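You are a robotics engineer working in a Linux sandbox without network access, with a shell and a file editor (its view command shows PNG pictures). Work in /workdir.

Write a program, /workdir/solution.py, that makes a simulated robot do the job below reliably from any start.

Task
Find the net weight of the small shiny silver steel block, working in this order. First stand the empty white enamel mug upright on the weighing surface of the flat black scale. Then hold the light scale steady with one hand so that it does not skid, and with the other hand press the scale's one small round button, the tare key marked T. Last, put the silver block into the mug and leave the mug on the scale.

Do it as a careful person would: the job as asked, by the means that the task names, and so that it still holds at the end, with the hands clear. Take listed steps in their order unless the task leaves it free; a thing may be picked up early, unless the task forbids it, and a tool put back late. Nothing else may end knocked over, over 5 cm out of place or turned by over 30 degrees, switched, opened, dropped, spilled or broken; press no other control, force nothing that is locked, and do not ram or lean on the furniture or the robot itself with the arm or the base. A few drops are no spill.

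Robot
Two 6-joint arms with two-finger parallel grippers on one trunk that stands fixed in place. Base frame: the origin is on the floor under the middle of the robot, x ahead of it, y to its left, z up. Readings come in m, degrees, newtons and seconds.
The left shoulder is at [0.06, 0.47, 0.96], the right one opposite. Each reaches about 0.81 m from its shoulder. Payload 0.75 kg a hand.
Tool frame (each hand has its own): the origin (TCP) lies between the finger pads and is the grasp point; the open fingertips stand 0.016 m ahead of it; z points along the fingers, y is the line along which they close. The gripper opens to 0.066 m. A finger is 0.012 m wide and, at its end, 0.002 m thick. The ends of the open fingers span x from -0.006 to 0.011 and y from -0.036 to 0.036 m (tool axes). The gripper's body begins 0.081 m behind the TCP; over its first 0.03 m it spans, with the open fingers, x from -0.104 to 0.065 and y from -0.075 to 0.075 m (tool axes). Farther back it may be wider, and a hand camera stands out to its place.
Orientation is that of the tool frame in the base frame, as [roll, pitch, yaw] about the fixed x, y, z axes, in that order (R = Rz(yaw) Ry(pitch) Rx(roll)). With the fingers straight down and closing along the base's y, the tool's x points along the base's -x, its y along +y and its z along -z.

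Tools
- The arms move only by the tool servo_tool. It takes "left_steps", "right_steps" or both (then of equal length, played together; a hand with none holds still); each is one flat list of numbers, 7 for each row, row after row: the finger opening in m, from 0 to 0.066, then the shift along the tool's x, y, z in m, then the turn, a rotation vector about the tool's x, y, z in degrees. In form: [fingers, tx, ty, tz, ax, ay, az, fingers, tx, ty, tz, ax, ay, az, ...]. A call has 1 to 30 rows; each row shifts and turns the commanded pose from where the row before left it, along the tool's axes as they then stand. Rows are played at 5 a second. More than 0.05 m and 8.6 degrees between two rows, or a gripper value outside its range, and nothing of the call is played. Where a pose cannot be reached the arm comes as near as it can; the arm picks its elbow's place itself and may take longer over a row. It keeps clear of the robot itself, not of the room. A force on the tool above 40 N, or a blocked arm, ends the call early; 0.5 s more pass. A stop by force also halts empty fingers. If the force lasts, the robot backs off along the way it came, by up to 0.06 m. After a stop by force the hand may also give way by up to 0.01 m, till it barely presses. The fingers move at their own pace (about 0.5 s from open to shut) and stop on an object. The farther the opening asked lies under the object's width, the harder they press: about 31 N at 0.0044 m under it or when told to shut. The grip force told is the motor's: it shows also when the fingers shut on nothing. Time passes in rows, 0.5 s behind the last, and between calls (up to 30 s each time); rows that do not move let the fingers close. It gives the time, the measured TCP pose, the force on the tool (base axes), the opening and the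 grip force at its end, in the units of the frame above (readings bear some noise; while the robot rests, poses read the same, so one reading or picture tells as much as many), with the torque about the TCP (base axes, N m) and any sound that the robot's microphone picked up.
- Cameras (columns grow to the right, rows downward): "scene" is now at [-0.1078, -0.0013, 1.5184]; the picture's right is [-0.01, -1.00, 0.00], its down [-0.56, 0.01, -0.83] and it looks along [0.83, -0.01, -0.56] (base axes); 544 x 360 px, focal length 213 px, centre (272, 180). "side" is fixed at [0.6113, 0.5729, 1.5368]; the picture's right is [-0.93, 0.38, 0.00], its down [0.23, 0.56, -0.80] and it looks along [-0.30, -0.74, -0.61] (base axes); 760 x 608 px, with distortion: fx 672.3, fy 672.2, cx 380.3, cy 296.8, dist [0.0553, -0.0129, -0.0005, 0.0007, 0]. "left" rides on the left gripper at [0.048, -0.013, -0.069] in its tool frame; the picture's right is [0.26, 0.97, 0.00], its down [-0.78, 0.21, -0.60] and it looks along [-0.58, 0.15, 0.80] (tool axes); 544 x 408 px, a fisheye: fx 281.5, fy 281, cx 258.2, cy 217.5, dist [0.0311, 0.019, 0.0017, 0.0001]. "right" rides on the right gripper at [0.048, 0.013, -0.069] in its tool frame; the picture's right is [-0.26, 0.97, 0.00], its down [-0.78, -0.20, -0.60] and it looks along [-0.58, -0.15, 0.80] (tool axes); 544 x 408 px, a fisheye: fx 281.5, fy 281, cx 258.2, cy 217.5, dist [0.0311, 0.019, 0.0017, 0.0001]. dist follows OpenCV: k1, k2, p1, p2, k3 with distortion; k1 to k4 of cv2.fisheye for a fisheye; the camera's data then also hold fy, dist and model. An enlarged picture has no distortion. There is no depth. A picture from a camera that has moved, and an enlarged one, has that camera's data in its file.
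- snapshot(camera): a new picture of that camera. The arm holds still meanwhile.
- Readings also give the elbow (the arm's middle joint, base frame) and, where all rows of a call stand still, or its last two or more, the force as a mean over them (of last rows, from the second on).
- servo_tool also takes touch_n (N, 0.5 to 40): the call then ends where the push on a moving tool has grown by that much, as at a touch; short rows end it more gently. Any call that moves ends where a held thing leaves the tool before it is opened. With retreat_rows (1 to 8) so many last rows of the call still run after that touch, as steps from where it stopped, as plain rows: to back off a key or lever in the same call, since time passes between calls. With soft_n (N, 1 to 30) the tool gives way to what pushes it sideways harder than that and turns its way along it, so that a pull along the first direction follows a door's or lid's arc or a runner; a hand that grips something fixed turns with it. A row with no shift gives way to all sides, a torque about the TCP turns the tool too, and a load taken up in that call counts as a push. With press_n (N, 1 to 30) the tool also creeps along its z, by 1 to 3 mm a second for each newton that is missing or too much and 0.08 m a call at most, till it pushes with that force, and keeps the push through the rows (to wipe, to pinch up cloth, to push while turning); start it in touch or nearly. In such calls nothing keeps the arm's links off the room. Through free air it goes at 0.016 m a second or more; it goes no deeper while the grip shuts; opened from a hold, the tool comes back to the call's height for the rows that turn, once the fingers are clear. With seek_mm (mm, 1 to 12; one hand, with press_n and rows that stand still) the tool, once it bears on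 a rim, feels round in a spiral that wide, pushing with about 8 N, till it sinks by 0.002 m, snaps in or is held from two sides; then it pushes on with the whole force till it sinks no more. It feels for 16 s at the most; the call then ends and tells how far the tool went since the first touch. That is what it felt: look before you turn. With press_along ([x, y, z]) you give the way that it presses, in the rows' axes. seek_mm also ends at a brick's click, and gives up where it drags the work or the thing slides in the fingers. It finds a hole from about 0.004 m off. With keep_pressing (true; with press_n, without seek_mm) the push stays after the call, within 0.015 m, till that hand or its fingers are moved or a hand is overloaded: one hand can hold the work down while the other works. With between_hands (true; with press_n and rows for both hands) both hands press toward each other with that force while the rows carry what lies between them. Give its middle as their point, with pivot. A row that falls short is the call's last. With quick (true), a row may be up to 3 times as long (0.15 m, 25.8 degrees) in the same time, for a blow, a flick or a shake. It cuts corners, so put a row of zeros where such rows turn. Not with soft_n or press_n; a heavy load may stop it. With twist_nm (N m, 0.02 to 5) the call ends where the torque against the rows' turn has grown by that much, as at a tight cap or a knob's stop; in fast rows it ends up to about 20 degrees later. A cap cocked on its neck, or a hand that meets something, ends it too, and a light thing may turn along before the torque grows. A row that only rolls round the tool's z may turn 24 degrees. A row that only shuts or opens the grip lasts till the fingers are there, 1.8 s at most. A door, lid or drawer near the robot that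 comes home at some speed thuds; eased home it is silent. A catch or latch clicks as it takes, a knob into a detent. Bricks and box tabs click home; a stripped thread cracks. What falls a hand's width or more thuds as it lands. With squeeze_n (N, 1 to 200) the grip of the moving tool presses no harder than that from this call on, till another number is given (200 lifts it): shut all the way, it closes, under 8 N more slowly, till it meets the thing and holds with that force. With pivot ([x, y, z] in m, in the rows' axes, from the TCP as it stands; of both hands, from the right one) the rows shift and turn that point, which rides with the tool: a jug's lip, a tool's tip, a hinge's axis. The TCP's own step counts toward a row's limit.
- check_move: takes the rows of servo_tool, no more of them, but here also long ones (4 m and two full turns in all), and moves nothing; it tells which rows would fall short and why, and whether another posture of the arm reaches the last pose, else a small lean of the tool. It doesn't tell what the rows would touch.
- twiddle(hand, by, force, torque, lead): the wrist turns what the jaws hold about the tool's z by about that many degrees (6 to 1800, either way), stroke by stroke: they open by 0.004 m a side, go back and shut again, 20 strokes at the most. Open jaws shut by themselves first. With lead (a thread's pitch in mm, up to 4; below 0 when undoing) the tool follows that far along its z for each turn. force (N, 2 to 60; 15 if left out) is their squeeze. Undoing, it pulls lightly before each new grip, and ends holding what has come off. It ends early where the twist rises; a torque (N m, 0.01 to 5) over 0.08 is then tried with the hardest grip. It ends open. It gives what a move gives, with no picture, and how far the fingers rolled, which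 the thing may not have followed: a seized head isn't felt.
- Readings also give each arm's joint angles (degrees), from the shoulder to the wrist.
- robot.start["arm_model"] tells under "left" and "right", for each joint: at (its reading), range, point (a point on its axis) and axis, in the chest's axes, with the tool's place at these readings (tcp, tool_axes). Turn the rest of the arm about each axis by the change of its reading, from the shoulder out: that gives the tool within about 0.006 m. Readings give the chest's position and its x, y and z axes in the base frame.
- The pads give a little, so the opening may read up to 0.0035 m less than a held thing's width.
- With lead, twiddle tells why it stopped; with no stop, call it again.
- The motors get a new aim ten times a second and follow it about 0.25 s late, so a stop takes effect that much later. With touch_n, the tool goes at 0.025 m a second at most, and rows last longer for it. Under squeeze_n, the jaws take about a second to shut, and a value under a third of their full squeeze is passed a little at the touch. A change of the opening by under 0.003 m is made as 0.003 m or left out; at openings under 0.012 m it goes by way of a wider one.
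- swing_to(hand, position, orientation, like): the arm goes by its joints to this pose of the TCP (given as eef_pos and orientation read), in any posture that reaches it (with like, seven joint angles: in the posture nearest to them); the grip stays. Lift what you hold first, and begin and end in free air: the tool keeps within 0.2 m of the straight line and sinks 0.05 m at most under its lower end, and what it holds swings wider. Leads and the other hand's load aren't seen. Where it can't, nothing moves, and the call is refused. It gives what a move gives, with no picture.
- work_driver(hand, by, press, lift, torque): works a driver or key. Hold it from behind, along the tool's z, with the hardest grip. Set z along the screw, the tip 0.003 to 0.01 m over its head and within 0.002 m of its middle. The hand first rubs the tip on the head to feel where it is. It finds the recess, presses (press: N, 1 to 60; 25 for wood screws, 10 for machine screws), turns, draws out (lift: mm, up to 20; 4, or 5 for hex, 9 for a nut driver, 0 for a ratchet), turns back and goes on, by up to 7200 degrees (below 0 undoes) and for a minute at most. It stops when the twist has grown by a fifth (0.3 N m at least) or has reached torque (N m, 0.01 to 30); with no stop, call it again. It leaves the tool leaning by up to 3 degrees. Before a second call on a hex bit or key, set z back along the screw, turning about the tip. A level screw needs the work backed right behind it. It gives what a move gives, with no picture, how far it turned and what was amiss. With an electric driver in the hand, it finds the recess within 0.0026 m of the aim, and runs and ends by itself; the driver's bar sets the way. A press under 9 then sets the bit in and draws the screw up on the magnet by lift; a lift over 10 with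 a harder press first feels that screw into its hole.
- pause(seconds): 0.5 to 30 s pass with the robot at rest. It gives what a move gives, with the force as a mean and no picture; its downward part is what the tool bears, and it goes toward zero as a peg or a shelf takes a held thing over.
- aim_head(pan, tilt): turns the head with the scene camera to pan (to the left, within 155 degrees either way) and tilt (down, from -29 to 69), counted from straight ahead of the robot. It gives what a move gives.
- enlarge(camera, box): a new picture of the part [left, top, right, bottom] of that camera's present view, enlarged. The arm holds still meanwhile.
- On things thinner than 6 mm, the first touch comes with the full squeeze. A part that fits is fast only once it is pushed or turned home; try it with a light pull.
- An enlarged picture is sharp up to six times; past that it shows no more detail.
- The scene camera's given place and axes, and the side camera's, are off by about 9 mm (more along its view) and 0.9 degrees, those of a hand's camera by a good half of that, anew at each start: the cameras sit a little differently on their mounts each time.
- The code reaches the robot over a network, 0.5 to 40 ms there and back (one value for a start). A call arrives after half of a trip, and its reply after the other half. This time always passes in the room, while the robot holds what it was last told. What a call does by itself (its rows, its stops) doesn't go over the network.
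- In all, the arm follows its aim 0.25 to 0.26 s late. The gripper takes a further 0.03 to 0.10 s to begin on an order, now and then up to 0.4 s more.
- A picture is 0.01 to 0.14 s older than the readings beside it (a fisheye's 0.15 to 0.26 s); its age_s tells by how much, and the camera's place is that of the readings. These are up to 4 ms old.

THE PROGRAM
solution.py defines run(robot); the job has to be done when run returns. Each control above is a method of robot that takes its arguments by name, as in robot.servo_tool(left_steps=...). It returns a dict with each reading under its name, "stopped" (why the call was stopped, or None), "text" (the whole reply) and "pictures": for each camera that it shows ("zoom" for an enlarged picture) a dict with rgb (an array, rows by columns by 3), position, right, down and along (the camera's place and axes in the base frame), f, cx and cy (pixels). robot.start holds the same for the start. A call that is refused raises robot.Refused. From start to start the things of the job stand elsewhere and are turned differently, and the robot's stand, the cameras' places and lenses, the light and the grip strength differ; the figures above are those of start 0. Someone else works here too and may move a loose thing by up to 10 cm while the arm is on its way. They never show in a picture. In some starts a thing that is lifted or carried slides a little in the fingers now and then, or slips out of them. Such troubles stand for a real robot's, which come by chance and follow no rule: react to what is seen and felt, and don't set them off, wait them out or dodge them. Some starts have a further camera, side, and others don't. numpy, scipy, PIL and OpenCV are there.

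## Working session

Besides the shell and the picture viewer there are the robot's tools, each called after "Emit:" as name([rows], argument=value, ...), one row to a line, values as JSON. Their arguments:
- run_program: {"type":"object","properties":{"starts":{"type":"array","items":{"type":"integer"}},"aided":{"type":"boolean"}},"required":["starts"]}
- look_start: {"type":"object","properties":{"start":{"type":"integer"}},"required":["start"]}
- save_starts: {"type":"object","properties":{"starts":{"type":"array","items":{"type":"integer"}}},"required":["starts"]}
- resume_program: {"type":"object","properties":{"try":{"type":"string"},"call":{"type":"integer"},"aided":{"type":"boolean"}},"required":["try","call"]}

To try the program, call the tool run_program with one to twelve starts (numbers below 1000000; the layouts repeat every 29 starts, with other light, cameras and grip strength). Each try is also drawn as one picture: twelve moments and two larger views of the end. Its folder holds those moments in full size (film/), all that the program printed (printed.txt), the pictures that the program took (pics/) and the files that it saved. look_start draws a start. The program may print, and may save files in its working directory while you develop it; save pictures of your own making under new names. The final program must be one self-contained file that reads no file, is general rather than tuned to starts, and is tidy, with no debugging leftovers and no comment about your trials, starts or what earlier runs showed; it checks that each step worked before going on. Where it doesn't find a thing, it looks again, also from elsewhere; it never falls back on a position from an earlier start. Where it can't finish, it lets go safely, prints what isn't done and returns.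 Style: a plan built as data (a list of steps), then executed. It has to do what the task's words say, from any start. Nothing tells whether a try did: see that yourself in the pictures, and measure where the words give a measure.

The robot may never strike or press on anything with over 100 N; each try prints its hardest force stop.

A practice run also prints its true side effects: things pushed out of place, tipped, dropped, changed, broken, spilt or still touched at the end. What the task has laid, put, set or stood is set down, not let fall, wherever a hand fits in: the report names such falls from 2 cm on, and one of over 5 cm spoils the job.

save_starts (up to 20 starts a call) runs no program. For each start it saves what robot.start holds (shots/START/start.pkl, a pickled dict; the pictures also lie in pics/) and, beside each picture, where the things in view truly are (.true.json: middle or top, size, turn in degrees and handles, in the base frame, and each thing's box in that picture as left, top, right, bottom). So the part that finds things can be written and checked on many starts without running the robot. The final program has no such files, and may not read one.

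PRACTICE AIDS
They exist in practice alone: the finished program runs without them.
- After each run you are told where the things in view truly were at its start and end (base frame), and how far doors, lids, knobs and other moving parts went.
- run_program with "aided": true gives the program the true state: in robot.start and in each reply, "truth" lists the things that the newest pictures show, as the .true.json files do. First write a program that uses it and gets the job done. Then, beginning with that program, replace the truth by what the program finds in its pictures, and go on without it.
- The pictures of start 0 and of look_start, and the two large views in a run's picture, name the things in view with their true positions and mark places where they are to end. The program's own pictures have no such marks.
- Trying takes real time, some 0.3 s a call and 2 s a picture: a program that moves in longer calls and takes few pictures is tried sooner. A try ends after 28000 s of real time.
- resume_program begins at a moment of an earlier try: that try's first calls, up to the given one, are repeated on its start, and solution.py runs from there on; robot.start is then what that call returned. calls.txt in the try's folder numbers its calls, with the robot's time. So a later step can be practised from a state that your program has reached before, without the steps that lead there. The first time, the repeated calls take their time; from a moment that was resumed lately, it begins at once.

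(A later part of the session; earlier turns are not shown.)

```bash
cd /workdir && cat src/p3_bench.py
```

```text
# ------------------------------------------------------------------------------------------- bench

HOVER, MUG_HOVER = 0.045, 0.08
GRID_STEP = 0.01
GRID = lattice(np.arange(0.2, 0.85, GRID_STEP), np.arange(-0.55, 0.6, GRID_STEP), BENCH_Z + np.arange(0, 0.3, GRID_STEP))

Choice = namedtuple("Choice", "cost index")


def least(costs, count):
    """The indices of the least finite costs, that many at most."""
    return np.argsort(costs)[:min(count, np.isfinite(costs).sum())]


class Bench:
    """What is known of the things on the bench, as the hand that last looked at the scale sees it."""

    def __init__(self):
        self.poses, self.kinds = {}, {"scale": SCALE, "mug": MUG}
        self.end_evidence = 0.0
        self.grid_corner = GRID[0, 0, 0]
        self.to_clutter = self.to_bare_edge = np.ones(GRID.shape[:3])

    @property
    def z(self):
        return self.poses["scale"].p[2] - SCALE_SIZE[2] if "scale" in self.poses else BENCH_Z

    def shift(self, by):
        self.poses = {name: pose.shifted(by) for name, pose in self.poses.items()}
        self.grid_corner = self.grid_corner + by

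    def without(self, name):
        rest = copy(self)
        rest.poses = {other: pose for other, pose in self.poses.items() if other != name}
        return rest

    def on_scale(self, place, margin=0.0):
        return (np.abs(self.poses["scale"].inverse()(place)[:2]) < SCALE_SIZE[:2] / 2 - margin).all()

    def ground(self, place):
        """The height of what a thing at this place stands on."""
        return self.z + SCALE_SIZE[2] * self.on_scale(place)

    def masked(self, view, *names):
        """A copy of the view that leaves out these things."""
        view = view.copy()
        for name in self.poses.keys() & names:
            outline, height = self.kinds[name].edges[0], self.kinds[name].size[2]
            top = self.poses[name](outline.points + 0.004 * outline.outward)
            view.hide(np.vstack([top + 0.003 * UP, top - height * UP]))
            if name == "mug":
                view.hide(self.poses[name](box_points((0.04, -0.013, -0.07), (0.08, 0.013, -0.005))))
        return view

    def right_way_round(self, view, scale):
        """The scale's pose with the display at the end that this and all earlier pictures speak for."""
        ends = [scale, scale * level((0, 0, 0), np.pi)]
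        if "scale" in self.poses and np.cos(scale.yaw - self.poses["scale"].yaw) < 0:
            ends.reverse()
        total = self.end_evidence + display_evidence(view, ends[0]) - display_evidence(view, ends[1])
        self.end_evidence = abs(total)
        return ends[int(total < 0)]

    def map_clutter(self, view):
        """Takes as clutter whatever could stand, from the bench up, behind the bulky things in the view."""
        mark_bench(view)
        bulky, wood = (view.at(name, GRID.reshape(len(GRID), -1, 3)).reshape(GRID.shape[:3]) > 0.5 for name in ("bulky", "wood"))
        standing = np.cumprod(bulky, axis=2).astype(bool)
        standing[-1, -1] = True
        self.grid_corner = GRID[0, 0, 0]
        self.to_clutter = GRID_STEP * distance_transform_edt(~standing)
        self.to_bare_edge = GRID_STEP * distance_transform_edt(wood[:, :, :1])

    def lookup(self, table, points):
        return map_coordinates(table, np.moveaxis((points - self.grid_corner) / GRID_STEP, -1, 0), order=1, mode="nearest")

    def clutter_gap(self, points):
        return self.lookup(self.to_clutter, points)

    def distances(self, points):
        """How far the points are from each of the things."""
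        found = {"bench": points[..., 2] - self.z}
        for name, pose in self.poses.items():
            local, size = pose.inverse()(points), self.kinds[name].size
            if name == "mug":
                found["mug"] = np.hypot(np.maximum(apart(local, 0) - MUG_OUTER, 0), np.maximum(local[..., 2], 0))
                found["handle"] = box_distance(local, (0.059, 0, -0.038), np.array([0.017, 0.009, 0.03]))
            else:
                found[name] = box_distance(local, -UP * size[2] / 2, size / 2)
        return found

    def blindness(self, cameras, target):
        """The cost of the mug standing between each camera and the target."""
        if target is None or "mug" not in self.poses or apart(self.poses["mug"].p, target) < MUG_OUTER:
            return 0
        return 5 * np.maximum(1 - self.distances(np.linspace(target, cameras, 12))["mug"].min(axis=0) / 0.03, 0)

    def crowding(self, arm, poses, opening, touched=(), other=None):
        """The cost of how near the arm comes to things, in the poses and on its way down to them."""
        stages = [arm.shape(stage, opening) for stage in (poses, backed_off(poses, HOVER), arm.within_reach(poses.shifted(0.09 * UP), EASY_REACH))]
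        cost = np.zeros(len(poses.p))
        for points, comfort, exempt in zip((np.hstack(part) for part in zip(*stages)), (0.012, 0.025), (("bench", *touched), ())):
            for name, distance in self.distances(points).items():
                if name not in exempt:
                    room = comfort / 2 if name == "bench" else comfort
                    cost += 5 * ramp(distance.min(axis=1), room, room / 7)
            overlap = np.maximum(1 - self.clutter_gap(points) / (comfort + 0.015), 0) ** 2
            cost += 6 * overlap.max(axis=1) + 30 * overlap.mean(axis=1)
            if other is not None:
                cost += 4 * ramp(cKDTree(other).query(points, distance_upper_bound=0.08)[0].min(axis=1).clip(0, 1), 0.07, 0.025)
        return cost

    def cheapest(self, arm, poses, cost, opening, hover=HOVER, watch=None, **surroundings):
        """The pose with the least sum of the given cost, the arm's strain, its camera's blindness and its crowding."""
        cost = cost + arm.effort(poses, hover) + self.blindness(backed_off(poses, hover)(arm.mount.pose.p), watch)
        order = least(cost, len(cost))
        best = Choice(np.inf, 0)
        for first in range(0, len(order), 150):
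            chunk = order[first:first + 150]
            if cost[chunk[0]] >= best.cost:
                break
            total = cost[chunk] + self.crowding(arm, poses[chunk], opening, **surroundings)
            best = min(best, Choice(total.min(), chunk[total.argmin()]))
        return best


# ---------------------------------------------------------------------------------------- planning

HEADINGS = np.arange(0, 360, 10) * DEG
RELEASE_PLAY = 0.006
SLIM = 0.03  # stands for the opening of fingers that come down shut
LEANING_REACH = 0.75  # from the shoulder to the fingertips, as seen from above
MARGIN_SPOTS = box_points(SCALE_MARGIN - [0.012, 0.011, 0], SCALE_MARGIN + [0.012, 0.011, 0], (3, 3, 1))

# Grips are tool poses in the frame of the thing that they hold. A move's goal is a tool pose in the frame of
# the scale, or of the mug where the block goes into it. Holds, presses and pushes are in the scale's frame too.
Grips = namedtuple("Grips", "poses widths opening cost")
Move = namedtuple("Move", "cost arm grip width opening goal")
Tare = namedtuple("Tare", "cost holder hold pinched presser press")
Push = namedtuple("Push", "cost start way")


def plan_view(bench, arm, target, distance, shunned):
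    """A pose from which the hand's camera sees the target steeply, and not as from the shunned places; or None."""
    heading, pitch, slant, farther = combinations(HEADINGS[::2], np.arange(-20, 61, 10) * DEG,
                                                  np.array([15, 22, 29]) * DEG, [1, 1.25, 1.6, 2.1])
    sight = np.column_stack([-np.sin(slant), 0 * slant, np.cos(slant)])
    poses = anchored(attitude(heading, pitch), arm.mount.pose.p + sight * distance * farther[:, None], target)
    sides = unit(poses(arm.mount.pose.p) - target)
    cost = 8 * ramp(angle_between(sides, UP), 0, 75 * DEG) + 1.5 * (farther - 1)
    cost += ramp(poses.p[:, 2], target[2] + 0.08, target[2] + 0.04)
    for place in shunned:
        cost += 12 * np.maximum(1 - angle_between(sides, unit(place - target)) / (40 * DEG), 0)
    choice = bench.cheapest(arm, poses, cost, WIDE, hover=0, watch=target)
    return poses[choice.index] if choice.cost < np.inf else None


def rim_grips():
    """Pinches of the mug's wall, with the part of the fingers below the rim centred on the tangent."""
    heading, pitch, side = combinations(HEADINGS, np.array([-24, -12, 0, 12, 22, 30, 37]) * DEG, [1, -1])
    R = attitude(heading, pitch)
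    tips = 0.04 * side[:, None] * R[..., 1] + (0.0215 * np.tan(pitch) - 0.002)[:, None] * ray(heading) - 0.022 * UP
    return Grips(anchored(R, TIP, tips), np.full(len(R), 0.006), 0.044, (pitch / (30 * DEG)) ** 2)


def block_grips(size):
    """Grips across the block; slanted ones let it hang lower than the fingers later on."""
    quarter, pitch = combinations(np.arange(4), np.array([-40, -25, 0, 25, 38, 50]) * DEG)
    heading, slant = quarter * np.pi / 2, np.sin(pitch)
    tips = -0.004 * slant[:, None] * ray(heading) + (0.005 * np.abs(slant) - 0.012)[:, None] * UP
    widths = size[1 - quarter % 2]
    return Grips(anchored(attitude(heading, pitch), TIP, tips), widths, min(size[1] + 0.028, WIDE), 60 * (widths - size[1]))


def usable_grips(bench, arm, name):
    """The grips by which the arm can take a thing, with all that they cost."""
    grips = rim_grips() if name == "mug" else block_grips(bench.kinds[name].size)
    poses = bench.poses[name] * grips.poses
    cost = grips.cost + arm.effort(poses, HOVER)
    usable = np.isfinite(cost)
    if usable.any():
        touched = [name, "scale"] if bench.on_scale(bench.poses[name].p) else [name]
        cost[usable] += bench.crowding(arm, poses[usable], grips.opening, touched)
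    usable = np.isfinite(cost)
    return Grips(grips.poses[usable], grips.widths[usable], grips.opening, cost[usable])


def plan_move(bench, arm, name, spots, spot_cost):
    """The best way for the arm to take a thing and stand it on one of the spots, turned any way."""
    grips = usable_grips(bench, arm, name)
    slants = grips.poses.R[:, 2, 0].round(2)
    shortlist = [i for slant in np.unique(slants) for i in least(np.where(slants == slant, grips.cost, np.inf), 6)]
    grip, spot, yaw = combinations(shortlist, least(spot_cost, 30), HEADINGS)
    if not len(grip):
        return Move(np.inf, arm, *[None] * 4)
    R = turn(UP * yaw[:, None])
    tops = spots[spot] + UP * bench.kinds[name].size[2]
    goals = Pose(tops + (R @ grips.poses.p[grip][..., None])[..., 0], R @ grips.poses.R[grip])
    cost, rest = grips.cost[grip] + spot_cost[spot], bench.without(name)
    if name == "mug":
        handles = tops + 0.075 * ray(yaw) - 0.05 * UP
        cost += 2 * ramp(apart(handles, bench.poses["scale"](SCALE_KEY)), 0.12, 0)
        cost += 3 * ramp(np.minimum(rest.clutter_gap(handles), 0.03), 0.03, -0.001)
    cost, i = rest.cheapest(arm, goals, cost, grips.opening)
    return Move(cost, arm, grips.poses[grip[i]], grips.widths[grip[i]], grips.opening, bench.poses["scale"].inverse() * goals[i])


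def plan_mug_to_pan(bench, arm):
    """The mug goes near the middle of the pan, drawn away from the key if a hand has to reach past it."""
    scale, away = bench.poses["scale"], unit((SCALE_PAN - SCALE_KEY) * [1, 1, 0])
    radius, angle = combinations([0, 0.01, 0.018], bearing(away) + np.arange(0, 360, 45) * DEG)
    offsets = np.unique(radius[:, None] * ray(angle), axis=0)
    ideal = 0.018 * away * (apart(scale(SCALE_KEY), arm.shoulder) > apart(scale(SCALE_PAN), arm.shoulder) + 0.03)
    return plan_move(bench, arm, "mug", scale(SCALE_PAN + offsets), 1.5 * (apart(offsets, ideal) / 0.019) ** 2)


def plan_hand_over(bench, arm, name, taker):
    """A move of the thing to a free spot where the other arm reaches it well; the mug may wait on the scale."""
    spots = GRID[::2, ::2, 0].reshape(-1, 3) - GRID[0, 0, 0] + bench.grid_corner
    radius = bench.kinds[name].size[0] / 2
    cost = 3 * ramp(bench.lookup(bench.to_bare_edge, spots) - radius, 0.04, 0.0)
    for other, distance in bench.without(name).distances(spots + 0.01 * UP).items():
        if other != "bench":
            cost += 3 * ramp(distance - radius, 0.04, 0.012)
    if name == "mug":
        local = box_points([-0.036, -0.055, 0], [0.036, 0.061, 0], (5, 7, 1))
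        spots = np.vstack([spots, bench.poses["scale"](local)])
        cost = np.append(cost, 1 + ramp(apart(local, SCALE_KEY) - radius, 0.05, 0.025))
    cost += sum(3 * ramp(apart(spots, each.shoulder), 0.5, 0.675) for each in (arm, taker))
    return plan_move(bench, arm, name, spots, cost)


def lowest_fit(grip, width, size, pitch):
    """The tool's place, from the middle of the rim, that brings a held block lowest into the mug at heading nil."""
    R = attitude(0.0, pitch)
    fingers = finger_points(width + RELEASE_PLAY, 50).reshape(-1, 3) @ R.T
    block = grip.inverse()(box_points(-size / [2, 2, 1], size * [0.5, 0.5, 0])) @ R.T
    way_out = backed_off(Pose(R=R), 1).p
    for rim in np.arange(block[:, 2].min() + MUG_DEPTH - 0.004, block[:, 2].mean(), -0.002):
        inside = np.vstack([fingers[fingers[:, 2] < rim], block])
        entering = inside + np.maximum(rim - inside[:, 2:], 0) * way_out / way_out[2]
        middle, radius = cv2.minEnclosingCircle(np.vstack([inside, entering])[:, :2].astype(np.float32))
        if radius < MUG_INNER - 0.0015:
            return -np.array([*middle, rim]), MUG_DEPTH - rim + block[:, 2].mean() - BLOCK_SIZES[0][2] / 2
    return 0 * UP, np.inf


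def plan_block_to_mug(bench, arm):
    """The grip on the block and the pose in the mug that leave it the least way to fall."""
    grips, pitches = usable_grips(bench, arm, "block"), np.arange(-32, 41, 8) * DEG
    if not len(grips.cost):
        return Move(np.inf, arm, *[None] * 4)
    fits = [lowest_fit(grip, width, bench.kinds["block"].size, pitch)
            for grip, width in zip(grips.poses, grips.widths) for pitch in pitches]
    grip, pitch, heading = combinations(np.arange(len(grips.cost)), pitches, HEADINGS)
    places, falls = (np.repeat(values, len(HEADINGS), axis=0) for values in zip(*fits))
    goals = Pose(bench.poses["mug"].p + (turn(UP * heading[:, None]) @ places[..., None])[..., 0], attitude(heading, pitch))
    cost = grips.cost[grip] + 6 * ramp(falls, 0.015, 0.052)
    cost, i = bench.without("block").cheapest(arm, goals, cost, 0.03, hover=MUG_HOVER, touched=["mug"])
    return Move(cost, arm, grips.poses[grip[i]], grips.widths[grip[i]], grips.opening, bench.poses["mug"].inverse() * goals[i])


def fingertip_poses(points, banks):
    """Poses with the lowest edge of the shut fingers at each of the points, and the cost of their lean."""
    pitches = np.array([-30, -20, -10, 0, 10, 20, 30, 38, 45, 51, 56, 60]) * DEG
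    point, heading, pitch, bank = combinations(np.arange(len(points)), HEADINGS, pitches, banks)
    R = attitude(heading, pitch, bank)
    edges = TIP + np.clip(pitch / (10 * DEG), -1, 1)[:, None] * [0.005, 0, 0]
    return anchored(R, edges, points[point]), 3 * ramp(angle_between(R[..., 2], -UP), 0, 62 * DEG), points[point]


def margin_holds():
    """Fingertips pressed on the margin beside the display, where nothing is weighed, grouped by their lean."""
    poses, cost, points = fingertip_poses(MARGIN_SPOTS, [0])
    sector = np.round(bearing(poses.R[..., 2]) / (45 * DEG)) % 8
    return [(poses[sector == k], (cost + ramp(apart(points, SCALE_MARGIN), 0, 0.017))[sector == k], False) for k in range(8)]


def corner_holds():
    """Pinches across each corner of the scale's plate; they are less firm, but do not weigh on it either."""
    skew, pitch = combinations(np.arange(-20, 21, 5) * DEG, np.arange(0, 57, 8) * DEG)
    cut = ray(45 * DEG - skew)
    d = (0.011 - 0.01 * np.sin(pitch)) / (np.cos(pitch) + 0.379 * np.sin(pitch))
    touch = np.column_stack([-0.0014 - 0.379 * d, 0 * d, TIP[2] - d])
    cost = 5 + 2 * (skew / (20 * DEG)) ** 2 + (pitch / (50 * DEG)) ** 2
    return [(anchored(attitude(bearing(-signs * cut[:, [1, 0, 2]]), pitch), touch,
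                      signs * (SCALE_SIZE / 2 - 0.001 - 0.021 * cut) - 0.002 * UP), cost, True) for signs in CORNERS]


def plan_tare(bench, holder, presser):
    """The best way for one hand to hold the scale and for the other to get at the key."""
    scale = bench.poses["scale"]
    at_key = {"watch": scale(SCALE_KEY), "touched": ["scale"]}
    presses, press_cost, _ = fingertip_poses(SCALE_KEY[None], np.arange(-30, 31, 15) * DEG)
    alone = bench.cheapest(presser, scale * presses, press_cost, SLIM, **at_key).cost
    best = Tare(np.inf, holder, None, False, presser, None)
    for holds, cost, pinched in margin_holds() + corner_holds():
        opening = WIDE if pinched else SLIM
        if cost.min() + alone < best.cost:
            hold = bench.cheapest(holder, scale * holds, cost, opening, touched=["scale"])
            if hold.cost + alone < best.cost:
                other = np.vstack(holder.shape(scale * holds[hold.index], opening))
                press = bench.cheapest(presser, scale * presses, press_cost, SLIM, other=other, **at_key)
                if hold.cost + press.cost < best.cost:
                    best = Tare(hold.cost + press.cost, holder, holds[hold.index], pinched, presser, presses[press.index])
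    return best


def way_into_reach(bench, arm):
    """The way from the nearest place where the arm could hold or press the scale to the end of its reach."""
    places = bench.poses["scale"](np.vstack([SCALE_KEY, MARGIN_SPOTS, CORNERS * (SCALE_SIZE / 2 - 0.015)]))
    nearest = places[apart(places, arm.shoulder).argmin()]
    return apart(nearest, arm.shoulder) - LEANING_REACH, ray(bearing(arm.shoulder - nearest))


def plan_push(bench, arm, taker):
    """A short push on the middle of one of the scale's sides that brings it within the taker's reach."""
    scale, (lack, direction) = bench.poses["scale"], way_into_reach(bench, taker)
    rest, best = bench.without("scale"), Push(np.inf, None, None)
    for inward in ray(np.arange(4) * 90 * DEG):
        gain = direction @ scale.R @ inward
        if gain > 0.5:
            way = inward * np.clip(lack / gain, 0.01, 0.04)
            outline = scale(SCALE.edges[0].points + way - 0.005 * UP)
            room = min(distance.min() for name, distance in rest.distances(outline).items())
            poses, cost, _ = fingertip_poses((-inward * (SCALE_SIZE / 2 + 0.022) - 0.012 * UP)[None], [0])
            cost += 10 * (1 - gain) + 5 * ramp(room, 0.008, 0) + 5 * ramp(rest.clutter_gap(outline).min(), 0.01, -0.005)
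            choice = bench.cheapest(arm, scale * poses, cost, 0.0)
            if choice.cost < best.cost:
                gap = bench.distances((scale * poses[choice.index])(finger_points(0.0, 40).reshape(-1, 3)))["scale"].min()
                best = Push(choice.cost, poses[choice.index], way + gap * inward)
    return best
```

```bash
cd /workdir && cat src/p2_arm.py
```

```text
# -------------------------------------------------------------------------------------------- arms

SHOULDERS = {"left": np.array([0.06, 0.47, 0.96]), "right": np.array([0.06, -0.47, 0.96])}
UPPER_ARM, FOREARM, HAND = 0.3059, 0.30, 0.20
EASY_REACH, FULL_REACH = 0.572, 0.600  # from the shoulder to the wrist
WIDE, FULL_SQUEEZE = 0.066, 200
TIP = np.array([0.0035, 0.0, 0.016])
TRAVEL_Z = 1.06
RIGHT_HAND = np.vstack([
    box_points((-0.019, -0.075, -0.102), (0.019, 0.075, -0.075), (2, 9, 2)),     # the fingers' rail
    box_points((0.044, 0.005, -0.094), (0.064, 0.025, -0.075)),                  # the camera
    box_points((-0.112, -0.025, -0.14), (-0.035, 0.025, -0.092), (4, 3, 2)),     # the bracket opposite it
    box_points((-0.035, -0.035, -0.23), (0.035, 0.035, -0.11), (3, 3, 4))])      # the wrist
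HAND_BODIES = {"left": RIGHT_HAND * [1, -1, 1], "right": RIGHT_HAND}

# Angles run from the base's swing over shoulder, elbow, forearm twist and wrist bend to the tool's roll.
Posture = namedtuple("Posture", "angles wrist elbow axes stretch")


def ramp(value, easy, limit):
    """A cost that is nil up to easy, one at the limit and endless past it."""
    part = (value - easy) / (limit - easy)
    return np.where(part > 1, np.inf, np.maximum(part, 0) ** 2)


def attitude(heading, pitch=0.0, bank=0.0):
    """Tool axes with the fingers down and the camera behind them, then leaned ahead and aside."""
    angles = np.stack(np.broadcast_arrays(heading, -pitch, bank), axis=-1)
    return Rotation.from_euler("ZYX", angles).as_matrix() * [-1, 1, -1]


def finger_points(opening, count=10):
    """Points on the edges of the two fingers, in the tool frame."""
    d = 0.07 * np.linspace(0, 1, count) ** 1.3
    front, back, thickness = 0.0085 + 0.198 * d, -0.0014 - 0.379 * d, 0.0014 + np.minimum(0.445 * d, 0.03)
    edges = [(front, 0), (back, 0.108 * d), (front, thickness), (back, thickness)]
    return np.array([np.vstack([np.column_stack(np.broadcast_arrays(x, s * (opening / 2 + y), TIP[2] - d))
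                                for x, y in edges]) for s in (1, -1)])


def backed_off(pose, distance):
    """The pose that far back on the way in, which runs between the vertical and the fingers."""
    return pose.shifted(distance * unit(UP - pose.R[..., 2]))


class Arm:
    """One arm. Its readings come from the motors, so poses are corrected by the joint offsets learnt from pictures."""

    def __init__(self, robot, side):
        self.robot, self.side, self.shoulder = robot, side, SHOULDERS[side]
        self.clicks = 0
        self.take(robot.start)
        self.aim, self.opening, self.squeeze = self.reading, self.width, FULL_SQUEEZE
        self.offsets, self.doubt = np.zeros(5), np.diag(np.array([0.7, 2.5, 2, 2, 3]) * DEG) ** 2
        picture = robot.start["pictures"][side]
        self.mount = Fit(self.reading.inverse() * camera_of(picture), 0, 0, None)
        self.calibrate(picture)
        self.home = Pose(self.shoulder + [0.19, 0, 0.2], attitude(0.0))

    def take(self, reply):
        angles = Rotation.from_euler("xyz", reply[self.side + "_orientation"], degrees=True)
        self.reading, self.width = Pose(reply[self.side + "_eef_pos"], angles.as_matrix()), reply[self.side + "_width"]
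        self.clicks += "click" in reply["text"].partition("heard")[2]

    # The model; it takes one pose or a stack of them.

    def posture(self, pose):
        wrist = pose.p - HAND * pose.R[..., 2]
        span = wrist - self.shoulder
        stretch = np.linalg.norm(span, axis=-1)
        fold = np.arccos(np.clip((stretch ** 2 - UPPER_ARM ** 2 - FOREARM ** 2) / (2 * UPPER_ARM * FOREARM), -1, 1))
        lean = angle_between(unit(span), UP) - np.arctan2(FOREARM * np.sin(fold), UPPER_ARM + FOREARM * np.cos(fold))
        forearm = Rotation.from_euler("ZY", np.stack([bearing(span), lean + fold], axis=-1)).as_matrix()
        hand = np.swapaxes(forearm, -1, -2) @ pose.R
        angles = [bearing(span), lean, fold, bearing(hand[..., 2]), angle_between(hand[..., 2], UP),
                  np.arctan2(hand[..., 2, 1], -hand[..., 2, 0])]
        hinge = unit(np.cross(forearm[..., 2], pose.R[..., 2]))
        axes = np.stack(np.broadcast_arrays(UP, forearm[..., 1], forearm[..., 2], hinge, pose.R[..., 2]), axis=-1)
        return Posture(np.stack(angles, axis=-1), wrist, wrist - FOREARM * forearm[..., 2], axes, stretch)

    def pose_at(self, angles):
        swing, lean, fold, *hand = angles
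        upper, forearm = (Rotation.from_euler("ZY", [swing, pitch]).as_matrix() for pitch in (lean, lean + fold))
        R = forearm @ Rotation.from_euler("ZYZ", hand).as_matrix()
        return Pose(self.shoulder + UPPER_ARM * upper[:, 2] + FOREARM * forearm[:, 2] + HAND * R[:, 2], R)

    @property
    def pose(self):
        return Pose(self.reading.p, turn(self.posture(self.reading).axes @ self.offsets) @ self.reading.R)

    @property
    def camera(self):
        return self.pose * self.mount.pose

    def command_for(self, pose):
        return Pose(pose.p, turn(-self.posture(pose).axes @ self.offsets) @ pose.R)

    def neutral(self, place):
        return attitude(bearing(place - self.shoulder))

    def deflection(self, pose):
        """The turn from the attitude in which the wrist is not twisted; paths are straight in it."""
        return turn_of(np.swapaxes(self.neutral(pose.p), -1, -2) @ pose.R)

    def within_reach(self, pose, reach=FULL_REACH):
        span = pose.p - HAND * pose.R[..., 2] - self.shoulder
        flat = span * [1, 1, 0]
        excess = np.linalg.norm(flat, axis=-1) - np.sqrt(np.maximum(reach ** 2 - span[..., 2] ** 2, 0.01))
        return pose.shifted(-unit(flat) * np.maximum(excess, 0)[..., None])

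    def strain(self, pose):
        """How near the pose is to the ends of the joints' ranges."""
        command = self.command_for(pose)
        joints = self.posture(command)
        twist, bend, roll = np.abs(np.moveaxis(joints.angles[..., 3:], -1, 0)) / DEG
        roll = np.maximum(roll, np.linalg.norm(self.deflection(command), axis=-1) / DEG)
        return (2 * ramp(joints.stretch, 0.53, FULL_REACH) + 6 * ramp(joints.stretch, EASY_REACH, FULL_REACH - 0.002)
                + ramp(joints.stretch, 0.32, 0.2) + ramp(bend, 105, 122) + ramp(bend, 30, 10) + ramp(twist, 40, 100) + ramp(roll, 90, 165))

    def effort(self, pose, hover):
        """The strain in the pose and on the way in to it."""
        return 0.7 * self.strain(pose) + 0.5 * self.strain(backed_off(pose, hover))

    def shape(self, pose, opening):
        """Points on the fingers, and on the rest of the hand and the forearm."""
        joints = self.posture(pose)
        line = np.moveaxis(np.linspace(joints.wrist, joints.elbow, 7), 0, -2)
        forearm = [line + 0.035 * side[..., None, :] for side in (UP, -UP, joints.axes[..., 1], -joints.axes[..., 1])]
        return pose(finger_points(opening).reshape(-1, 3)), np.concatenate([pose(HAND_BODIES[self.side]), *forearm], axis=-2)

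    # Looking.

    def calibrate(self, picture):
        if self.width > WIDE - 0.002 and self.mount.share < 0.9:
            self.mount = max(self.mount, fit_mount(picture, self.mount.pose, self.width), key=lambda f: f.count)

    def view(self):
        self.take(self.robot.pause(seconds=0.5))
        picture = self.robot.snapshot(camera=self.side)["pictures"][self.side]
        self.calibrate(picture)
        view = View(picture, self.camera)
        for finger in finger_points(self.width):
            view.hide(self.pose(finger))
        return view

    def lean_doubt(self):
        axes = self.posture(self.reading).axes
        return np.sqrt(np.diag(axes @ self.doubt @ axes.T)[:2].max()) + 0.3 * DEG

    def learn_lean(self, seen, yaw):
        """Updates the joint offsets from the fit of a level thing of known yaw; slanted sights count less."""
        axes = self.posture(self.reading).axes
        slant = np.sin(angle_between(unit(self.camera.p - seen.pose.p), UP))
        noise = 2 * seen.covariance[3:, 3:] + np.diag(np.array([0.3, 0.3, 1.5]) * DEG + 1.5 * DEG * slant ** 2) ** 2
        gain = self.doubt @ axes.T @ np.linalg.inv(axes @ self.doubt @ axes.T + noise)
        self.offsets += gain @ turn_of(turn(UP * yaw) @ seen.pose.R.T)
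        self.doubt -= gain @ axes @ self.doubt

    # Moving.

    def between(self, start, goal, pace):
        """Commands from start to goal, at most pace and 7 degrees apart."""
        def at(parts):
            places = start.p + parts[:, None] * (goal.p - start.p)
            turns = self.deflection(start) + parts[:, None] * (self.deflection(goal) - self.deflection(start))
            reach = np.interp(parts, [0, 1], [self.posture(end).stretch for end in (start, goal)])
            return self.within_reach(Pose(places, self.neutral(places) @ turn(turns)), np.maximum(reach, EASY_REACH))

        parts = np.linspace(0, 1, 101)
        fine = at(parts)
        moves = np.linalg.norm(np.diff(fine.p, axis=0), axis=1) / pace
        turns = np.linalg.norm(turn_of(fine.R[1:] @ np.swapaxes(fine.R[:-1], 1, 2)), axis=1) / (7 * DEG)
        effort = np.cumsum([0, *np.maximum(moves, turns) + 1e-9])
        return list(at(np.interp(np.linspace(0, effort[-1], int(effort[-1]) + 2)[1:], effort, parts)))

    def play(self, commands, **options):
        """Plays the commands. In an outstretched arm, friction alone can read as an overload: there it goes on twice."""
        resumed = 0
        while commands:
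            rows = []
            for command in commands[:30]:
                step, self.aim = self.aim.inverse() * command, command
                rows += [np.clip(self.opening, 0, WIDE), *step.p, *turn_of(step.R) / DEG]
            reply = self.robot.servo_tool(**{self.side + "_steps": [float(v) for v in rows]}, **options)
            self.take(reply)
            if not reply["stopped"]:
                commands = commands[30:]
                continue
            self.aim, resumed = self.reading, resumed + 1
            if resumed > 2 or "force" not in reply["stopped"] or self.posture(self.reading).stretch < EASY_REACH:
                raise Setback(f"the {self.side} arm was stopped: {reply['stopped']}")
            nearest = np.argmin([np.linalg.norm(command.p - self.aim.p) for command in commands[:30]])
            commands = self.between(self.aim, commands[nearest], 0.006) + commands[nearest + 1:]

    def go(self, *stations, pace=0.04):
        """Moves the command through the stations, with a short halt at each so as not to cut corners."""
        commands = []
        for station in stations:
            commands += commands[-1:] * 2 + self.between((commands or [self.aim])[-1], station, pace)
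        self.play(commands)

    def raised(self, pose):
        lowest = min(points[:, 2].min() for points in self.shape(pose, WIDE))
        return self.within_reach(pose.shifted(UP * max(TRAVEL_Z - lowest, 0)), EASY_REACH)

    def travel(self, goal, opening=None, pace=0.04):
        """Goes up, across above everything and down to the goal."""
        self.opening = self.opening if opening is None else opening
        self.go(self.raised(self.aim), self.raised(self.command_for(goal)), pace=pace)
        self.nudge(goal, pace)

    def nudge(self, goal, pace=0.012):
        """Moves to a near goal, allowing for how each soft joint trails its command in the way that it has to turn."""
        wanted, now, aimed = (self.posture(pose).angles for pose in (self.within_reach(self.command_for(goal)), self.reading, self.aim))
        lag, lever = aimed - now, apart(self.reading.p, self.shoulder)
        forward = np.maximum(lag, np.array([0.1, -0.5, 0, 0.1, 0.1, 0.1]) * DEG)
        backward = np.minimum(lag, np.array([-0.1, -3.3 * lever, -0.7, -0.1, -0.2, -0.1]) * DEG)
        lag = np.select([wanted - now > 0.1 * DEG, wanted - now < -0.1 * DEG], [forward, backward], lag)
        taut = self.between(self.aim, self.pose_at(now + lag), 0.04)
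        self.play(taut + self.between(taut[-1], self.pose_at(wanted + lag), pace))

    def settle(self):
        """Centres the command in the play of the joints' friction, so that the arm does not creep."""
        lag = np.array([0, -0.2 - 2 * apart(self.reading.p, self.shoulder), -0.4, 0, 0, 0]) * DEG
        self.go(self.pose_at(self.posture(self.reading).angles + lag))

    @property
    def bearing_on(self):
        """How far the hand is above its command; it hangs below it unless something bears it."""
        return self.reading.p[2] - self.aim.p[2]

    def height_over(self, goal):
        return (self.pose(TIP) - goal(TIP))[2]

    def approach(self, goal, stages=(0.025, 0.01, 0.003, 0)):
        """Creeps down to the goal until it is there or touches something; returns the height that it lacks."""
        climb = (backed_off(goal, 1).p - goal.p)[2]
        for stage in stages:
            for _ in range(2 if stage else 5):
                station = backed_off(goal, np.clip(self.height_over(goal) / climb, -0.003, stage))
                if np.linalg.norm(station(TIP) - self.pose(TIP)) < 0.0015 + 0.25 * stage or self.bearing_on > 0.003:
                    break
                self.nudge(station)
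        return self.height_over(goal)

    def press(self, goal, depth, until_click=False):
        """Goes down on the goal in small steps until the command lies that deep under the hand; tells of a click."""
        clicks = self.clicks
        for _ in range(16):
            if self.bearing_on > depth or (until_click and self.clicks > clicks):
                return self.clicks > clicks
            if self.height_over(goal) < -0.011:
                break
            aside = (goal(TIP) - self.pose(TIP)) * [1, 1, 0] * (self.bearing_on < 0)
            self.nudge(self.pose.shifted(unit(aside) * max(np.linalg.norm(aside) - 0.002, 0) - 0.003 * UP), pace=0.002)
        raise Setback(f"the {self.side} hand found nothing to press on")

    def grip(self, opening, squeeze=FULL_SQUEEZE):
        options = {} if squeeze == self.squeeze else {"squeeze_n": squeeze}
        self.opening, self.squeeze = opening, squeeze
        self.play([self.aim] * (3 if squeeze == FULL_SQUEEZE else 7), **options)

    def park(self):
        """Withdraws to beside the shoulder, where the head's view of the bench is free."""
        if self.aim is self.home:
            return
        if self.aim.p[2] < TRAVEL_Z + 0.05:
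            self.nudge(backed_off(self.pose, 0.05))
            self.opening = WIDE
            self.go(self.raised(self.aim), self.home)
        angles = Rotation.from_matrix(self.home.R).as_euler("xyz", degrees=True)
        self.take(self.robot.swing_to(hand=self.side, position=self.home.p.tolist(), orientation=angles.tolist(),
                                      like=[0, 0, 0, 70, 0, 110, 0]))
        self.aim = self.home
```

```bash
cd /workdir && cat src/p1_vision.py
```

```text
"""Weighs a steel block in a mug: mug onto the scale, hold the scale and tare it, block into the mug.

The head camera finds the things roughly; the hand that is about to touch one measures it again with
its own camera. Hand poses are chosen by search against a model of the arms and of the bench.
Lengths are in metres and angles in radians, in the base frame unless said otherwise.
"""
from collections import Counter, namedtuple
from copy import copy
from itertools import dropwhile

import cv2
import numpy as np
from scipy.ndimage import distance_transform_edt, gaussian_filter1d, map_coordinates
from scipy.spatial import cKDTree
from scipy.spatial.transform import Rotation

UP = np.array([0.0, 0.0, 1.0])
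DEG = np.pi / 180
CORNERS = np.array([[1, 1, 0], [-1, 1, 0], [-1, -1, 0], [1, -1, 0]])
BENCH_Z = 0.90
WORK_MIDDLE = np.array([0.48, 0.05, BENCH_Z])
WORK_SPAN = (0.26, 0.42)

# A thing's own frame lies in the middle of its top; the mug's x points along its handle.
SCALE_SIZE = np.array([0.17, 0.22, 0.018])
SCALE_PAN = np.array([0.0, 0.018, 0.0])
SCALE_KEY = np.array([0.055, -0.086, 0.003])
SCALE_MARGIN = np.array([-0.056, -0.084, 0.0])
SCALE_DISPLAY = np.array([0.0, -0.086, 0.0003])
MUG_OUTER, MUG_INNER, MUG_HEIGHT, MUG_DEPTH = 0.043, 0.039, 0.08, 0.0765
BLOCK_SIZES = ((0.04, 0.03, 0.015), (0.04, 0.015, 0.03), (0.03, 0.015, 0.04))


class Setback(Exception):
    """A step did not go as intended and has to be tried anew."""


# ---------------------------------------------------------------------------------------- geometry

def turn(vector):
    return Rotation.from_rotvec(vector).as_matrix()


def turn_of(matrix):
    return Rotation.from_matrix(matrix).as_rotvec()


def unit(v):
    return v / (np.linalg.norm(v, axis=-1, keepdims=True) + 1e-12)


def ray(angle):
    return np.stack([np.cos(angle), np.sin(angle), np.zeros_like(angle)], axis=-1)


def bearing(v):
    return np.arctan2(v[..., 1], v[..., 0])


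def angle_between(a, b):
    return np.arccos(np.clip((a * b).sum(axis=-1), -1, 1))


def apart(a, b):
    """The distance between points as seen from above."""
    return np.linalg.norm((a - b)[..., :2], axis=-1)


class Pose:
    """A place and three axes, or a stack of them."""

    def __init__(self, p=(0, 0, 0), R=np.eye(3)):
        self.p, self.R = np.array(p, float), np.array(R, float)

    def __call__(self, points):
        moved = np.asarray(points) @ np.swapaxes(self.R, -1, -2)
        return moved + (self.p[:, None] if self.p.ndim == 2 and moved.ndim == 3 else self.p)

    def __mul__(self, other):
        return Pose(self(other.p), self.R @ other.R)

    def __getitem__(self, index):
        return Pose(self.p[index], self.R[index])

    def inverse(self):
        return Pose(-self.R.T @ self.p, self.R.T)

    def shifted(self, by):
        return Pose(self.p + by, self.R)

    def nudged(self, x):
        return Pose(self.p + x[:3], turn(x[3:]) @ self.R)

    @property
    def yaw(self):
        return bearing(self.R[..., 0])


def level(p, yaw):
    return Pose(p, turn(UP * yaw))


def anchored(R, anchor, target):
    """The pose with axes R whose own point anchor lies at target."""
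    return Pose(target - (R @ np.asarray(anchor)[..., None])[..., 0], R)


def combinations(*axes):
    """Every combination of the axes' values, as one flat array for each axis."""
    return [grid.ravel() for grid in np.meshgrid(*axes, indexing="ij")]


def lattice(*axes):
    return np.stack(np.meshgrid(*axes, indexing="ij"), axis=-1)


def box_points(low, high, counts=(2, 2, 2)):
    return lattice(*map(np.linspace, np.broadcast_to(low, 3), high, counts)).reshape(-1, 3)


def box_distance(local, middle, half):
    q = np.abs(local - middle) - half
    return np.linalg.norm(np.maximum(q, 0), axis=-1) + np.minimum(q.max(axis=-1), 0)


# ------------------------------------------------------------------------------------------ vision

# An outline of a model: a step (sign 1: higher outside, -1: higher inside) or a ridge (sign 0) of at
# least the given contrast in one of a view's maps.
Edge = namedtuple("Edge", "channel sign contrast points outward along")
Kind = namedtuple("Kind", "name size edges yaws step")
Fit = namedtuple("Fit", "pose share count covariance")


def rounded_box(length, width, radius, step, middle=(0, 0, 0)):
    """Points on a level rounded rectangle, with their outward and running directions."""
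    points, outward = [], []
    corners = CORNERS * [length / 2 - radius, width / 2 - radius, 0]
    for i, corner in enumerate(corners):
        side = corners[(i + 1) % 4] - corner
        on_arc, on_side = int(radius * np.pi / 2 / step), int(np.linalg.norm(side) / step)
        places = [(i + (k + 0.5) / on_arc, 0) for k in range(on_arc)]
        places += [(i + 1, (k + 1) / (on_side + 1)) for k in range(on_side)]
        for quarters, part in places:
            outward.append(ray(quarters * np.pi / 2))
            points.append(corner + part * side + radius * outward[-1])
    return np.array(points) + middle, np.array(outward), np.cross(UP, outward)


def block_kind(size, channel, sign):
    outline = Edge(channel, sign, 0.03, *rounded_box(size[0] - 0.0006, size[1] - 0.0006, 0, 0.003))
    return Kind("block", np.array(size), [outline], np.arange(0, 180, 10) * DEG, 0.0015)


SCALE = Kind("scale", SCALE_SIZE,
             [Edge("warm", 1, 0.03, *rounded_box(0.168, 0.218, 0.02, 0.004, (0, 0, -0.0015))),
              Edge("light", -1, 0.03, *rounded_box(0.0602, 0.0242, 0, 0.003, SCALE_DISPLAY))],
             np.arange(0, 180, 4) * DEG, 0.004)
MUG = Kind("mug", np.array([2 * MUG_OUTER, 2 * MUG_OUTER, MUG_HEIGHT]),
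           [Edge("blue", 0, 0.02, *rounded_box(0.086, 0.086, MUG_OUTER, 0.003))], np.zeros(1), 0.002)
BLOCKS_ON_BENCH = [block_kind(size, "dull", 1) for size in BLOCK_SIZES]
BLOCKS_ON_SCALE = [block_kind(size, "light", -1) for size in BLOCK_SIZES]


def camera_of(picture):
    return Pose(picture["position"], np.column_stack([picture[axis] for axis in ("right", "down", "along")]))


class View:
    """A picture as maps that bring out the things: tops that mirror the ceiling are less warm than wood."""

    def __init__(self, picture, camera):
        self.lens, self.camera = picture, camera
        rgb = cv2.GaussianBlur(picture["rgb"].astype(np.float32), (0, 0), 0.8) + 8
        red, green, blue = np.moveaxis(rgb, -1, 0)
        warm, light = np.log(red / blue), rgb.mean(axis=2) / 255
        self.maps = {"warm": warm, "light": light, "dull": warm - 0.2 * light, "red": np.log(red / green),
                     "blue": np.log(2 * blue / (red + green)), "clear": np.ones_like(red)}

    def copy(self):
        twin = copy(self)
        twin.maps = {**self.maps, "clear": self.maps["clear"].copy()}
        return twin

    def project(self, points):
        x, y, z = np.moveaxis((np.asarray(points) - self.camera.p) @ self.camera.R, -1, 0)
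        lens = self.lens
        if lens.get("model") == "fisheye":
            r = np.hypot(x, y) + 1e-12
            angle = np.arctan2(r, z)
            gain = angle * np.polyval([*lens["dist"][3::-1], 1.0], angle ** 2) / r
        else:
            gain = 1 / np.maximum(z, 1e-3)
        return np.stack([lens["cx"] + lens["f"] * x * gain, lens["cy"] + lens.get("fy", lens["f"]) * y * gain], axis=-1)

    def sample(self, channel, pixels):
        """A map's values at a two-dimensional array of pixels; NaN where the view is hidden."""
        u, v = np.moveaxis(np.clip(pixels - 0.5, -1e4, 1e4).astype(np.float32), -1, 0)
        values, clear = (cv2.remap(self.maps[name], u, v, cv2.INTER_LINEAR) for name in (channel, "clear"))
        return np.where(clear > 0.99, values, np.nan)

    def at(self, channel, points):
        return self.sample(channel, self.project(points))

    def hide(self, points):
        """Leaves out the part of the picture that the hull of these points covers."""
        hull = cv2.convexHull(np.clip(self.project(points), -1e4, 1e4).astype(np.int32))
        cv2.fillConvexPoly(self.maps["clear"], hull, 0)
        cv2.polylines(self.maps["clear"], [hull], True, 0, 5)


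def agreement(edge, inner, on, outer):
    """How well samples across an edge agree with it, from 0 to 1; hidden ones count a little."""
    contrast = edge.sign * (outer - inner) if edge.sign else on - np.maximum(inner, outer)
    return np.nan_to_num(np.clip(contrast / (4 * edge.contrast), 0, 1), nan=0.25)


def likely_poses(view, kind, middle, span, yaws):
    """The level poses around middle at which the kind's outline matches the picture best."""
    edge, step = kind.edges[0], kind.step
    pad = int(np.linalg.norm(edge.points, axis=1).max() / step) + 4
    rows, columns = (int(s / step) for s in span)
    ground = middle + step * lattice(np.arange(-rows - pad, rows + pad + 1),
                                     np.arange(-columns - pad, columns + pad + 1), [0])[:, :, 0]
    plan = view.at(edge.channel, ground + UP * edge.points[0, 2])

    def window(offset):
        i, j = np.round(offset[:2] / step).astype(int) + pad
        return plan[i:i + 2 * rows + 1, j:j + 2 * columns + 1]

    every = slice(None, None, len(edge.points) // 50 + 1)
    scores = np.array([
        sum(agreement(edge, *(window(point + k * step * out) for k in (-2, 0, 2)))
            for point, out in zip(edge.points[every] @ R.T, edge.outward[every] @ R.T))
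        for R in (turn(UP * yaw) for yaw in yaws)])
    for _ in range(3):
        k, i, j = np.unravel_index(scores.argmax(), scores.shape)
        yield level(ground[i + pad, j + pad], yaws[k])
        scores[:, max(i - 6, 0):i + 7, max(j - 6, 0):j + 7] = 0


def trace(view, edge, pose, reach):
    """Seeks the edge up to reach pixels to either side of where the pose puts it."""
    pixels = view.project(pose(edge.points))
    run = unit(view.project(pose(edge.points + 1e-4 * edge.along)) - pixels)
    normal = run[:, ::-1] * [1, -1]
    out = view.project(pose(edge.points + 1e-4 * edge.outward)) - pixels
    normal *= np.sign((out * normal).sum(axis=1))[:, None]
    steps = np.arange(-reach - 3, reach + 3.1, 0.5)
    across = pixels[:, None] + steps[:, None] * normal[:, None]
    profile = np.mean([view.sample(edge.channel, across + k * run[:, None]) for k in (-1.5, 0, 1.5)], axis=0)
    if edge.sign:
        response = 2 * edge.sign * gaussian_filter1d(profile, 1.5, axis=1, order=1, truncate=3)
    else:
        response = gaussian_filter1d(profile, 3, axis=1, truncate=2) - gaussian_filter1d(profile, 8, axis=1, truncate=1.5)
    visible = np.isfinite(response[:, len(steps) // 2])
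    response = np.nan_to_num(response)
    rated = response * (np.abs(steps) <= reach) / (1 + (steps / reach) ** 2)
    best = np.clip(rated.argmax(axis=1), 1, len(steps) - 2)
    a, b, c = (response[np.arange(len(pixels)), best + k] for k in (-1, 0, 1))
    offset = steps[best] + 0.25 * np.clip((c - a) / np.maximum(2 * b - a - c, 1e-9), -1, 1)
    return pixels + offset[:, None] * normal, normal, visible & (b > edge.contrast), visible


def fit(view, edges, pose, spread, reaches=(12, 8, 5, 3, 3)):
    """Moves a model onto its edges in the picture; spread tells how unsure its six freedoms are."""
    x, spread = np.zeros(6), np.array(spread, float)
    points = np.vstack([edge.points for edge in edges])
    for reach in reaches:
        target, normal, found, visible = map(np.concatenate, zip(*(trace(view, e, pose.nudged(x), reach) for e in edges)))

        def miss(x):
            return ((view.project(pose.nudged(x)(points)) - target) * normal).sum(axis=1)

        for _ in range(4):
            r = miss(x)
            J = np.column_stack([(miss(x + 1e-5 * d) - r) / 1e-5 for d in np.eye(6)])
            weight = found / (1 + (r / (0.3 * reach)) ** 2) ** 2
            H = J.T @ (J * weight[:, None]) + np.diag(spread ** -2)
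            x -= np.linalg.solve(H, J.T @ (weight * r) + x / spread ** 2)
    count = (found & (np.abs(miss(x)) < 1.5)).sum()
    return Fit(pose.nudged(x), count / max(visible.sum(), 1), count, np.linalg.inv(H))


def best_fit(view, kind, poses, spread):
    """The best fit of a kind's outline from these poses, if enough of it shows to fix its place."""
    fits = []
    for pose in poses:
        pixels = np.ptp(view.project(pose(np.eye(3) * (2 * kind.step + 0.1 * spread[3]))), axis=0).max()
        found = fit(view, kind.edges[:1], pose, spread, np.geomspace(np.clip(pixels, 4, 24), 3, 5).round())
        if found.share > 0.6 and found.count >= 20 and np.trace(found.covariance[:2, :2]) < 0.004 ** 2:
            fits.append(found)
    return max(fits, key=lambda f: f.share * f.count, default=None)


def locate(view, kind, middle, span, rise=0.002, tilt=0.002):
    """Seeks a thing, turned any way, whose top lies around middle; rise and tilt are the doubts about that top."""
    return best_fit(view, kind, likely_poses(view, kind, middle, span, kind.yaws), [0.02, 0.02, rise, tilt, tilt, 0.1])


def relocate(view, kind, known, rise, tilt):
    """Seeks a thing near its known pose."""
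    yaws = known.yaw + kind.yaws[:3] - kind.yaws[:3].mean()
    poses = [known, *likely_poses(view, kind, known.p, (0.035, 0.035), yaws)]
    return best_fit(view, kind, poses, [0.02, 0.02, rise, tilt, tilt, 0.02 + tilt])


def display_evidence(view, scale):
    """How much the picture speaks for the bright display lying where this pose of the scale puts it."""
    edge = SCALE.edges[1]
    face = np.nan_to_num(view.at("light", scale(edge.points - 0.003 * edge.outward)[None]), nan=0.3)
    found = fit(view, [edge], scale, [0.002, 0.002, 1e-4, 1e-3, 1e-3, 0.01], (6, 3))
    return (found.count / len(edge.points)) ** 2 + 0.2 * np.percentile(face, 30)


FONT = """
.+###+. .+##+.. .+###+. .+###+. ...+#+. +####+. .+###+. +#####+ .+###+. .+###+. ....... .+#++#+
+##+##+ +###+.. +#++##+ +#++##+ ..+###. +#+++.. +##++#+ .+++##+ +#+.+#+ +#++##+ ....... +#+.+#+
+#+.+#+ ++##+.. ++..+#+ ++..+#+ ..####. +#+.... +#+..+. ....#+. +#+.+#+ +#..+#+ ....... +#..+#+
+#+.+#+ ..+#+.. ...+##. ..++#+. .+#+##. +####+. +#+##+. ...+#+. .+###+. +#+.+#+ ....... +#..+#+
+#+.+#+ ..+#+.. ..+##+. ..+##+. +#++##. +#++##+ +##+##+ ..+#+.. .####+. +#####+ .+++++. +#+.+#+
+#+.+#+ ..+#+.. .+##+.. ...+##+ ##++##+ ....+#+ +#+..#+ ..+#+.. +#..+#+ .++++#+ .+###+. .##+##+
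+#+.+#+ ..+#+.. +##.... ++..+#+ +#####+ ++..+#+ +#+.+#+ ..##... +#..+#+ .+..+#+ ....... ..+++#+
.#####. ++###++ +##++++ +##+##+ ...+##. +##+##. +##+##+ .+#+... +##+##+ +##+##. ....... .++.+#.
.++#+.. +#####+ +#####+ .+###+. ....++. .+##+.. .+###+. .+#+... .+###+. .+##+.. ....... .+###+.
"""
GLYPHS = dict(zip("0123456789-g", np.array([[".+#".index(dot) for dot in word] for word in FONT.split()]).reshape(9, 12, 7).swapaxes(0, 1)))


def standardised(cells):
    flat = cells.reshape(len(cells), -1)
    return unit(flat - flat.mean(axis=1, keepdims=True))


def read_display(view, scale):
    """The grams on the display, by the centred line of glyphs that fits it best; None if none fits well."""
    frame = fit(view, SCALE.edges[1:], scale, [0.003, 0.003, 0.001, 0.005, 0.005, 0.02], (8, 5, 3))
    rows, columns = lattice(np.linspace(0.34, -0.34, 18), np.linspace(-0.465, 0.465, 14)).T.swapaxes(1, 2)
    shifts = box_points([-0.001, -0.001, 0], [0.001, 0.001, 0], (5, 5, 1))[:, None, None]
    lines = []
    for form in ("0 g", "00 g", "000 g", "0000 g", "-0 g", "-00 g", "-000 g"):
        widths = np.array([{"0": 0.556, "-": 0.333, " ": 0.278, "g": 0.611}[sign] for sign in form])
        size, text, matches = min(0.0216, 0.0518 / widths.sum()), "", []
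        for sign, width, middle in zip(form, widths, np.cumsum(widths) - widths / 2 - widths.sum() / 2):
            if sign != " ":
                cell = size * np.dstack([middle + width * columns, rows + (-0.085 if sign == "g" else 0.097), 0 * rows])
                ink = -view.at("light", frame.pose(SCALE_DISPLAY + cell + shifts).reshape(len(shifts), -1, 3))
                names = "0123456789" if sign == "0" else sign
                match = standardised(ink.reshape(-1, 9, 2, 7, 2).mean(axis=(2, 4))) @ standardised(np.array([GLYPHS[n] for n in names])).T
                match = np.nan_to_num(match).max(axis=0)
                text += names[match.argmax()]
                matches.append(match.max())
        lines.append((min(matches), text))
    match, text = max(lines)
    return int(text[:-1]) if match > 0.72 else None


def mark_bench(view):
    """Adds two maps to a view from above: the bare wood, and the bulky things on it that are not hidden."""
    maps = view.maps
    ground = WORK_MIDDLE + lattice(np.arange(-0.12, 0.15, 0.01), np.arange(-0.35, 0.35, 0.01), [0])[:, :, 0]
    warm, red, light = (np.nanmedian(view.at(name, ground)) for name in ("warm", "red", "light"))
    wood = (maps["warm"] > 0.55 * warm) & (np.abs(maps["red"] - red / warm * maps["warm"]) < 0.12)
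    wood &= maps["light"] > 0.4 * light
    outline = max(cv2.findContours(wood.astype(np.uint8), cv2.RETR_EXTERNAL, cv2.CHAIN_APPROX_SIMPLE)[0], key=cv2.contourArea)
    top = cv2.erode(cv2.fillConvexPoly(np.zeros(wood.shape, np.uint8), cv2.convexHull(outline), 1), np.ones((7, 7)))
    foreign = cv2.morphologyEx(top * (~wood & (maps["clear"] > 0)), cv2.MORPH_OPEN, np.ones((5, 5)))
    _, labels, stats, _ = cv2.connectedComponentsWithStats(foreign)
    block_area = cv2.contourArea(cv2.convexHull(view.project(WORK_MIDDLE + box_points(0, [0.06, 0.06, 0.02])).astype(np.float32)))
    maps["wood"] = wood.astype(np.float32)
    maps["bulky"] = (foreign * (stats[labels, cv2.CC_STAT_AREA] > block_area)).astype(np.float32)


def handle_bearing(view, rim):
    """The direction in which the handle, less warm than what lies behind it, leaves the mug."""
    bearings = np.arange(0, 360, 4) * DEG
    arch = np.array([[0.052, 0, -0.012], [0.058, 0, -0.012], [0.064, 0, -0.015], [0.069, 0, -0.021], [0.072, 0, -0.028]])
    middle, left, right = (view.at("warm", [level(rim, b)(arch + [0, y, 0]) for b in bearings]) for y in (0, 0.014, -0.014))
    contrast = np.nan_to_num(np.clip((left + right) / 2 - middle, -0.05, 0.2)).mean(axis=1)
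    return bearings[gaussian_filter1d(contrast, 1, mode="wrap").argmax()]


def finger_edge(opening):
    """The silhouette of both fingers' ends for the hand's own camera, in the tool frame."""
    lines = []
    for s in (1, -1):
        front, back = [0.0085, s * (opening / 2 + 0.0014), 0.016], [-0.0014, s * opening / 2, 0.016]
        for start, along, outward, lengths in (
                (front, [0.198, s * 0.445, -1], [0, s, 0.4], np.linspace(0.002, 0.04, 20)),
                (back, [-0.379, s * 0.108, -1], [-1, -s, 0.3], np.linspace(0.002, 0.04, 20)),
                (back, [1, 0, 0], [0, 0, 1], np.linspace(0.002, 0.008, 5))):
            lines += [(start + d * np.array(along), outward, along) for d in lengths]
    return Edge("light", 1, 0.04, *np.swapaxes(lines, 0, 1))


def fit_mount(picture, mount, opening):
    """The camera's true place in the tool frame, from where it sees the fingers."""
    view, edge = View(picture, mount), finger_edge(opening)
    shifts = lattice(*[np.arange(-0.018, 0.0181, 0.0015)] * 3).reshape(-1, 1, 3)
    inner, outer = (view.at("light", (edge.points + k * edge.outward)[::2] + shifts) for k in (-0.001, 0.001))
    best = shifts[agreement(edge, inner, None, outer).sum(axis=1).argmax(), 0]
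    found = fit(view, [edge], Pose(best), [0.003] * 3 + [0.006] * 3, (8, 6, 4, 3))
    return found._replace(pose=found.pose.inverse() * mount)
```

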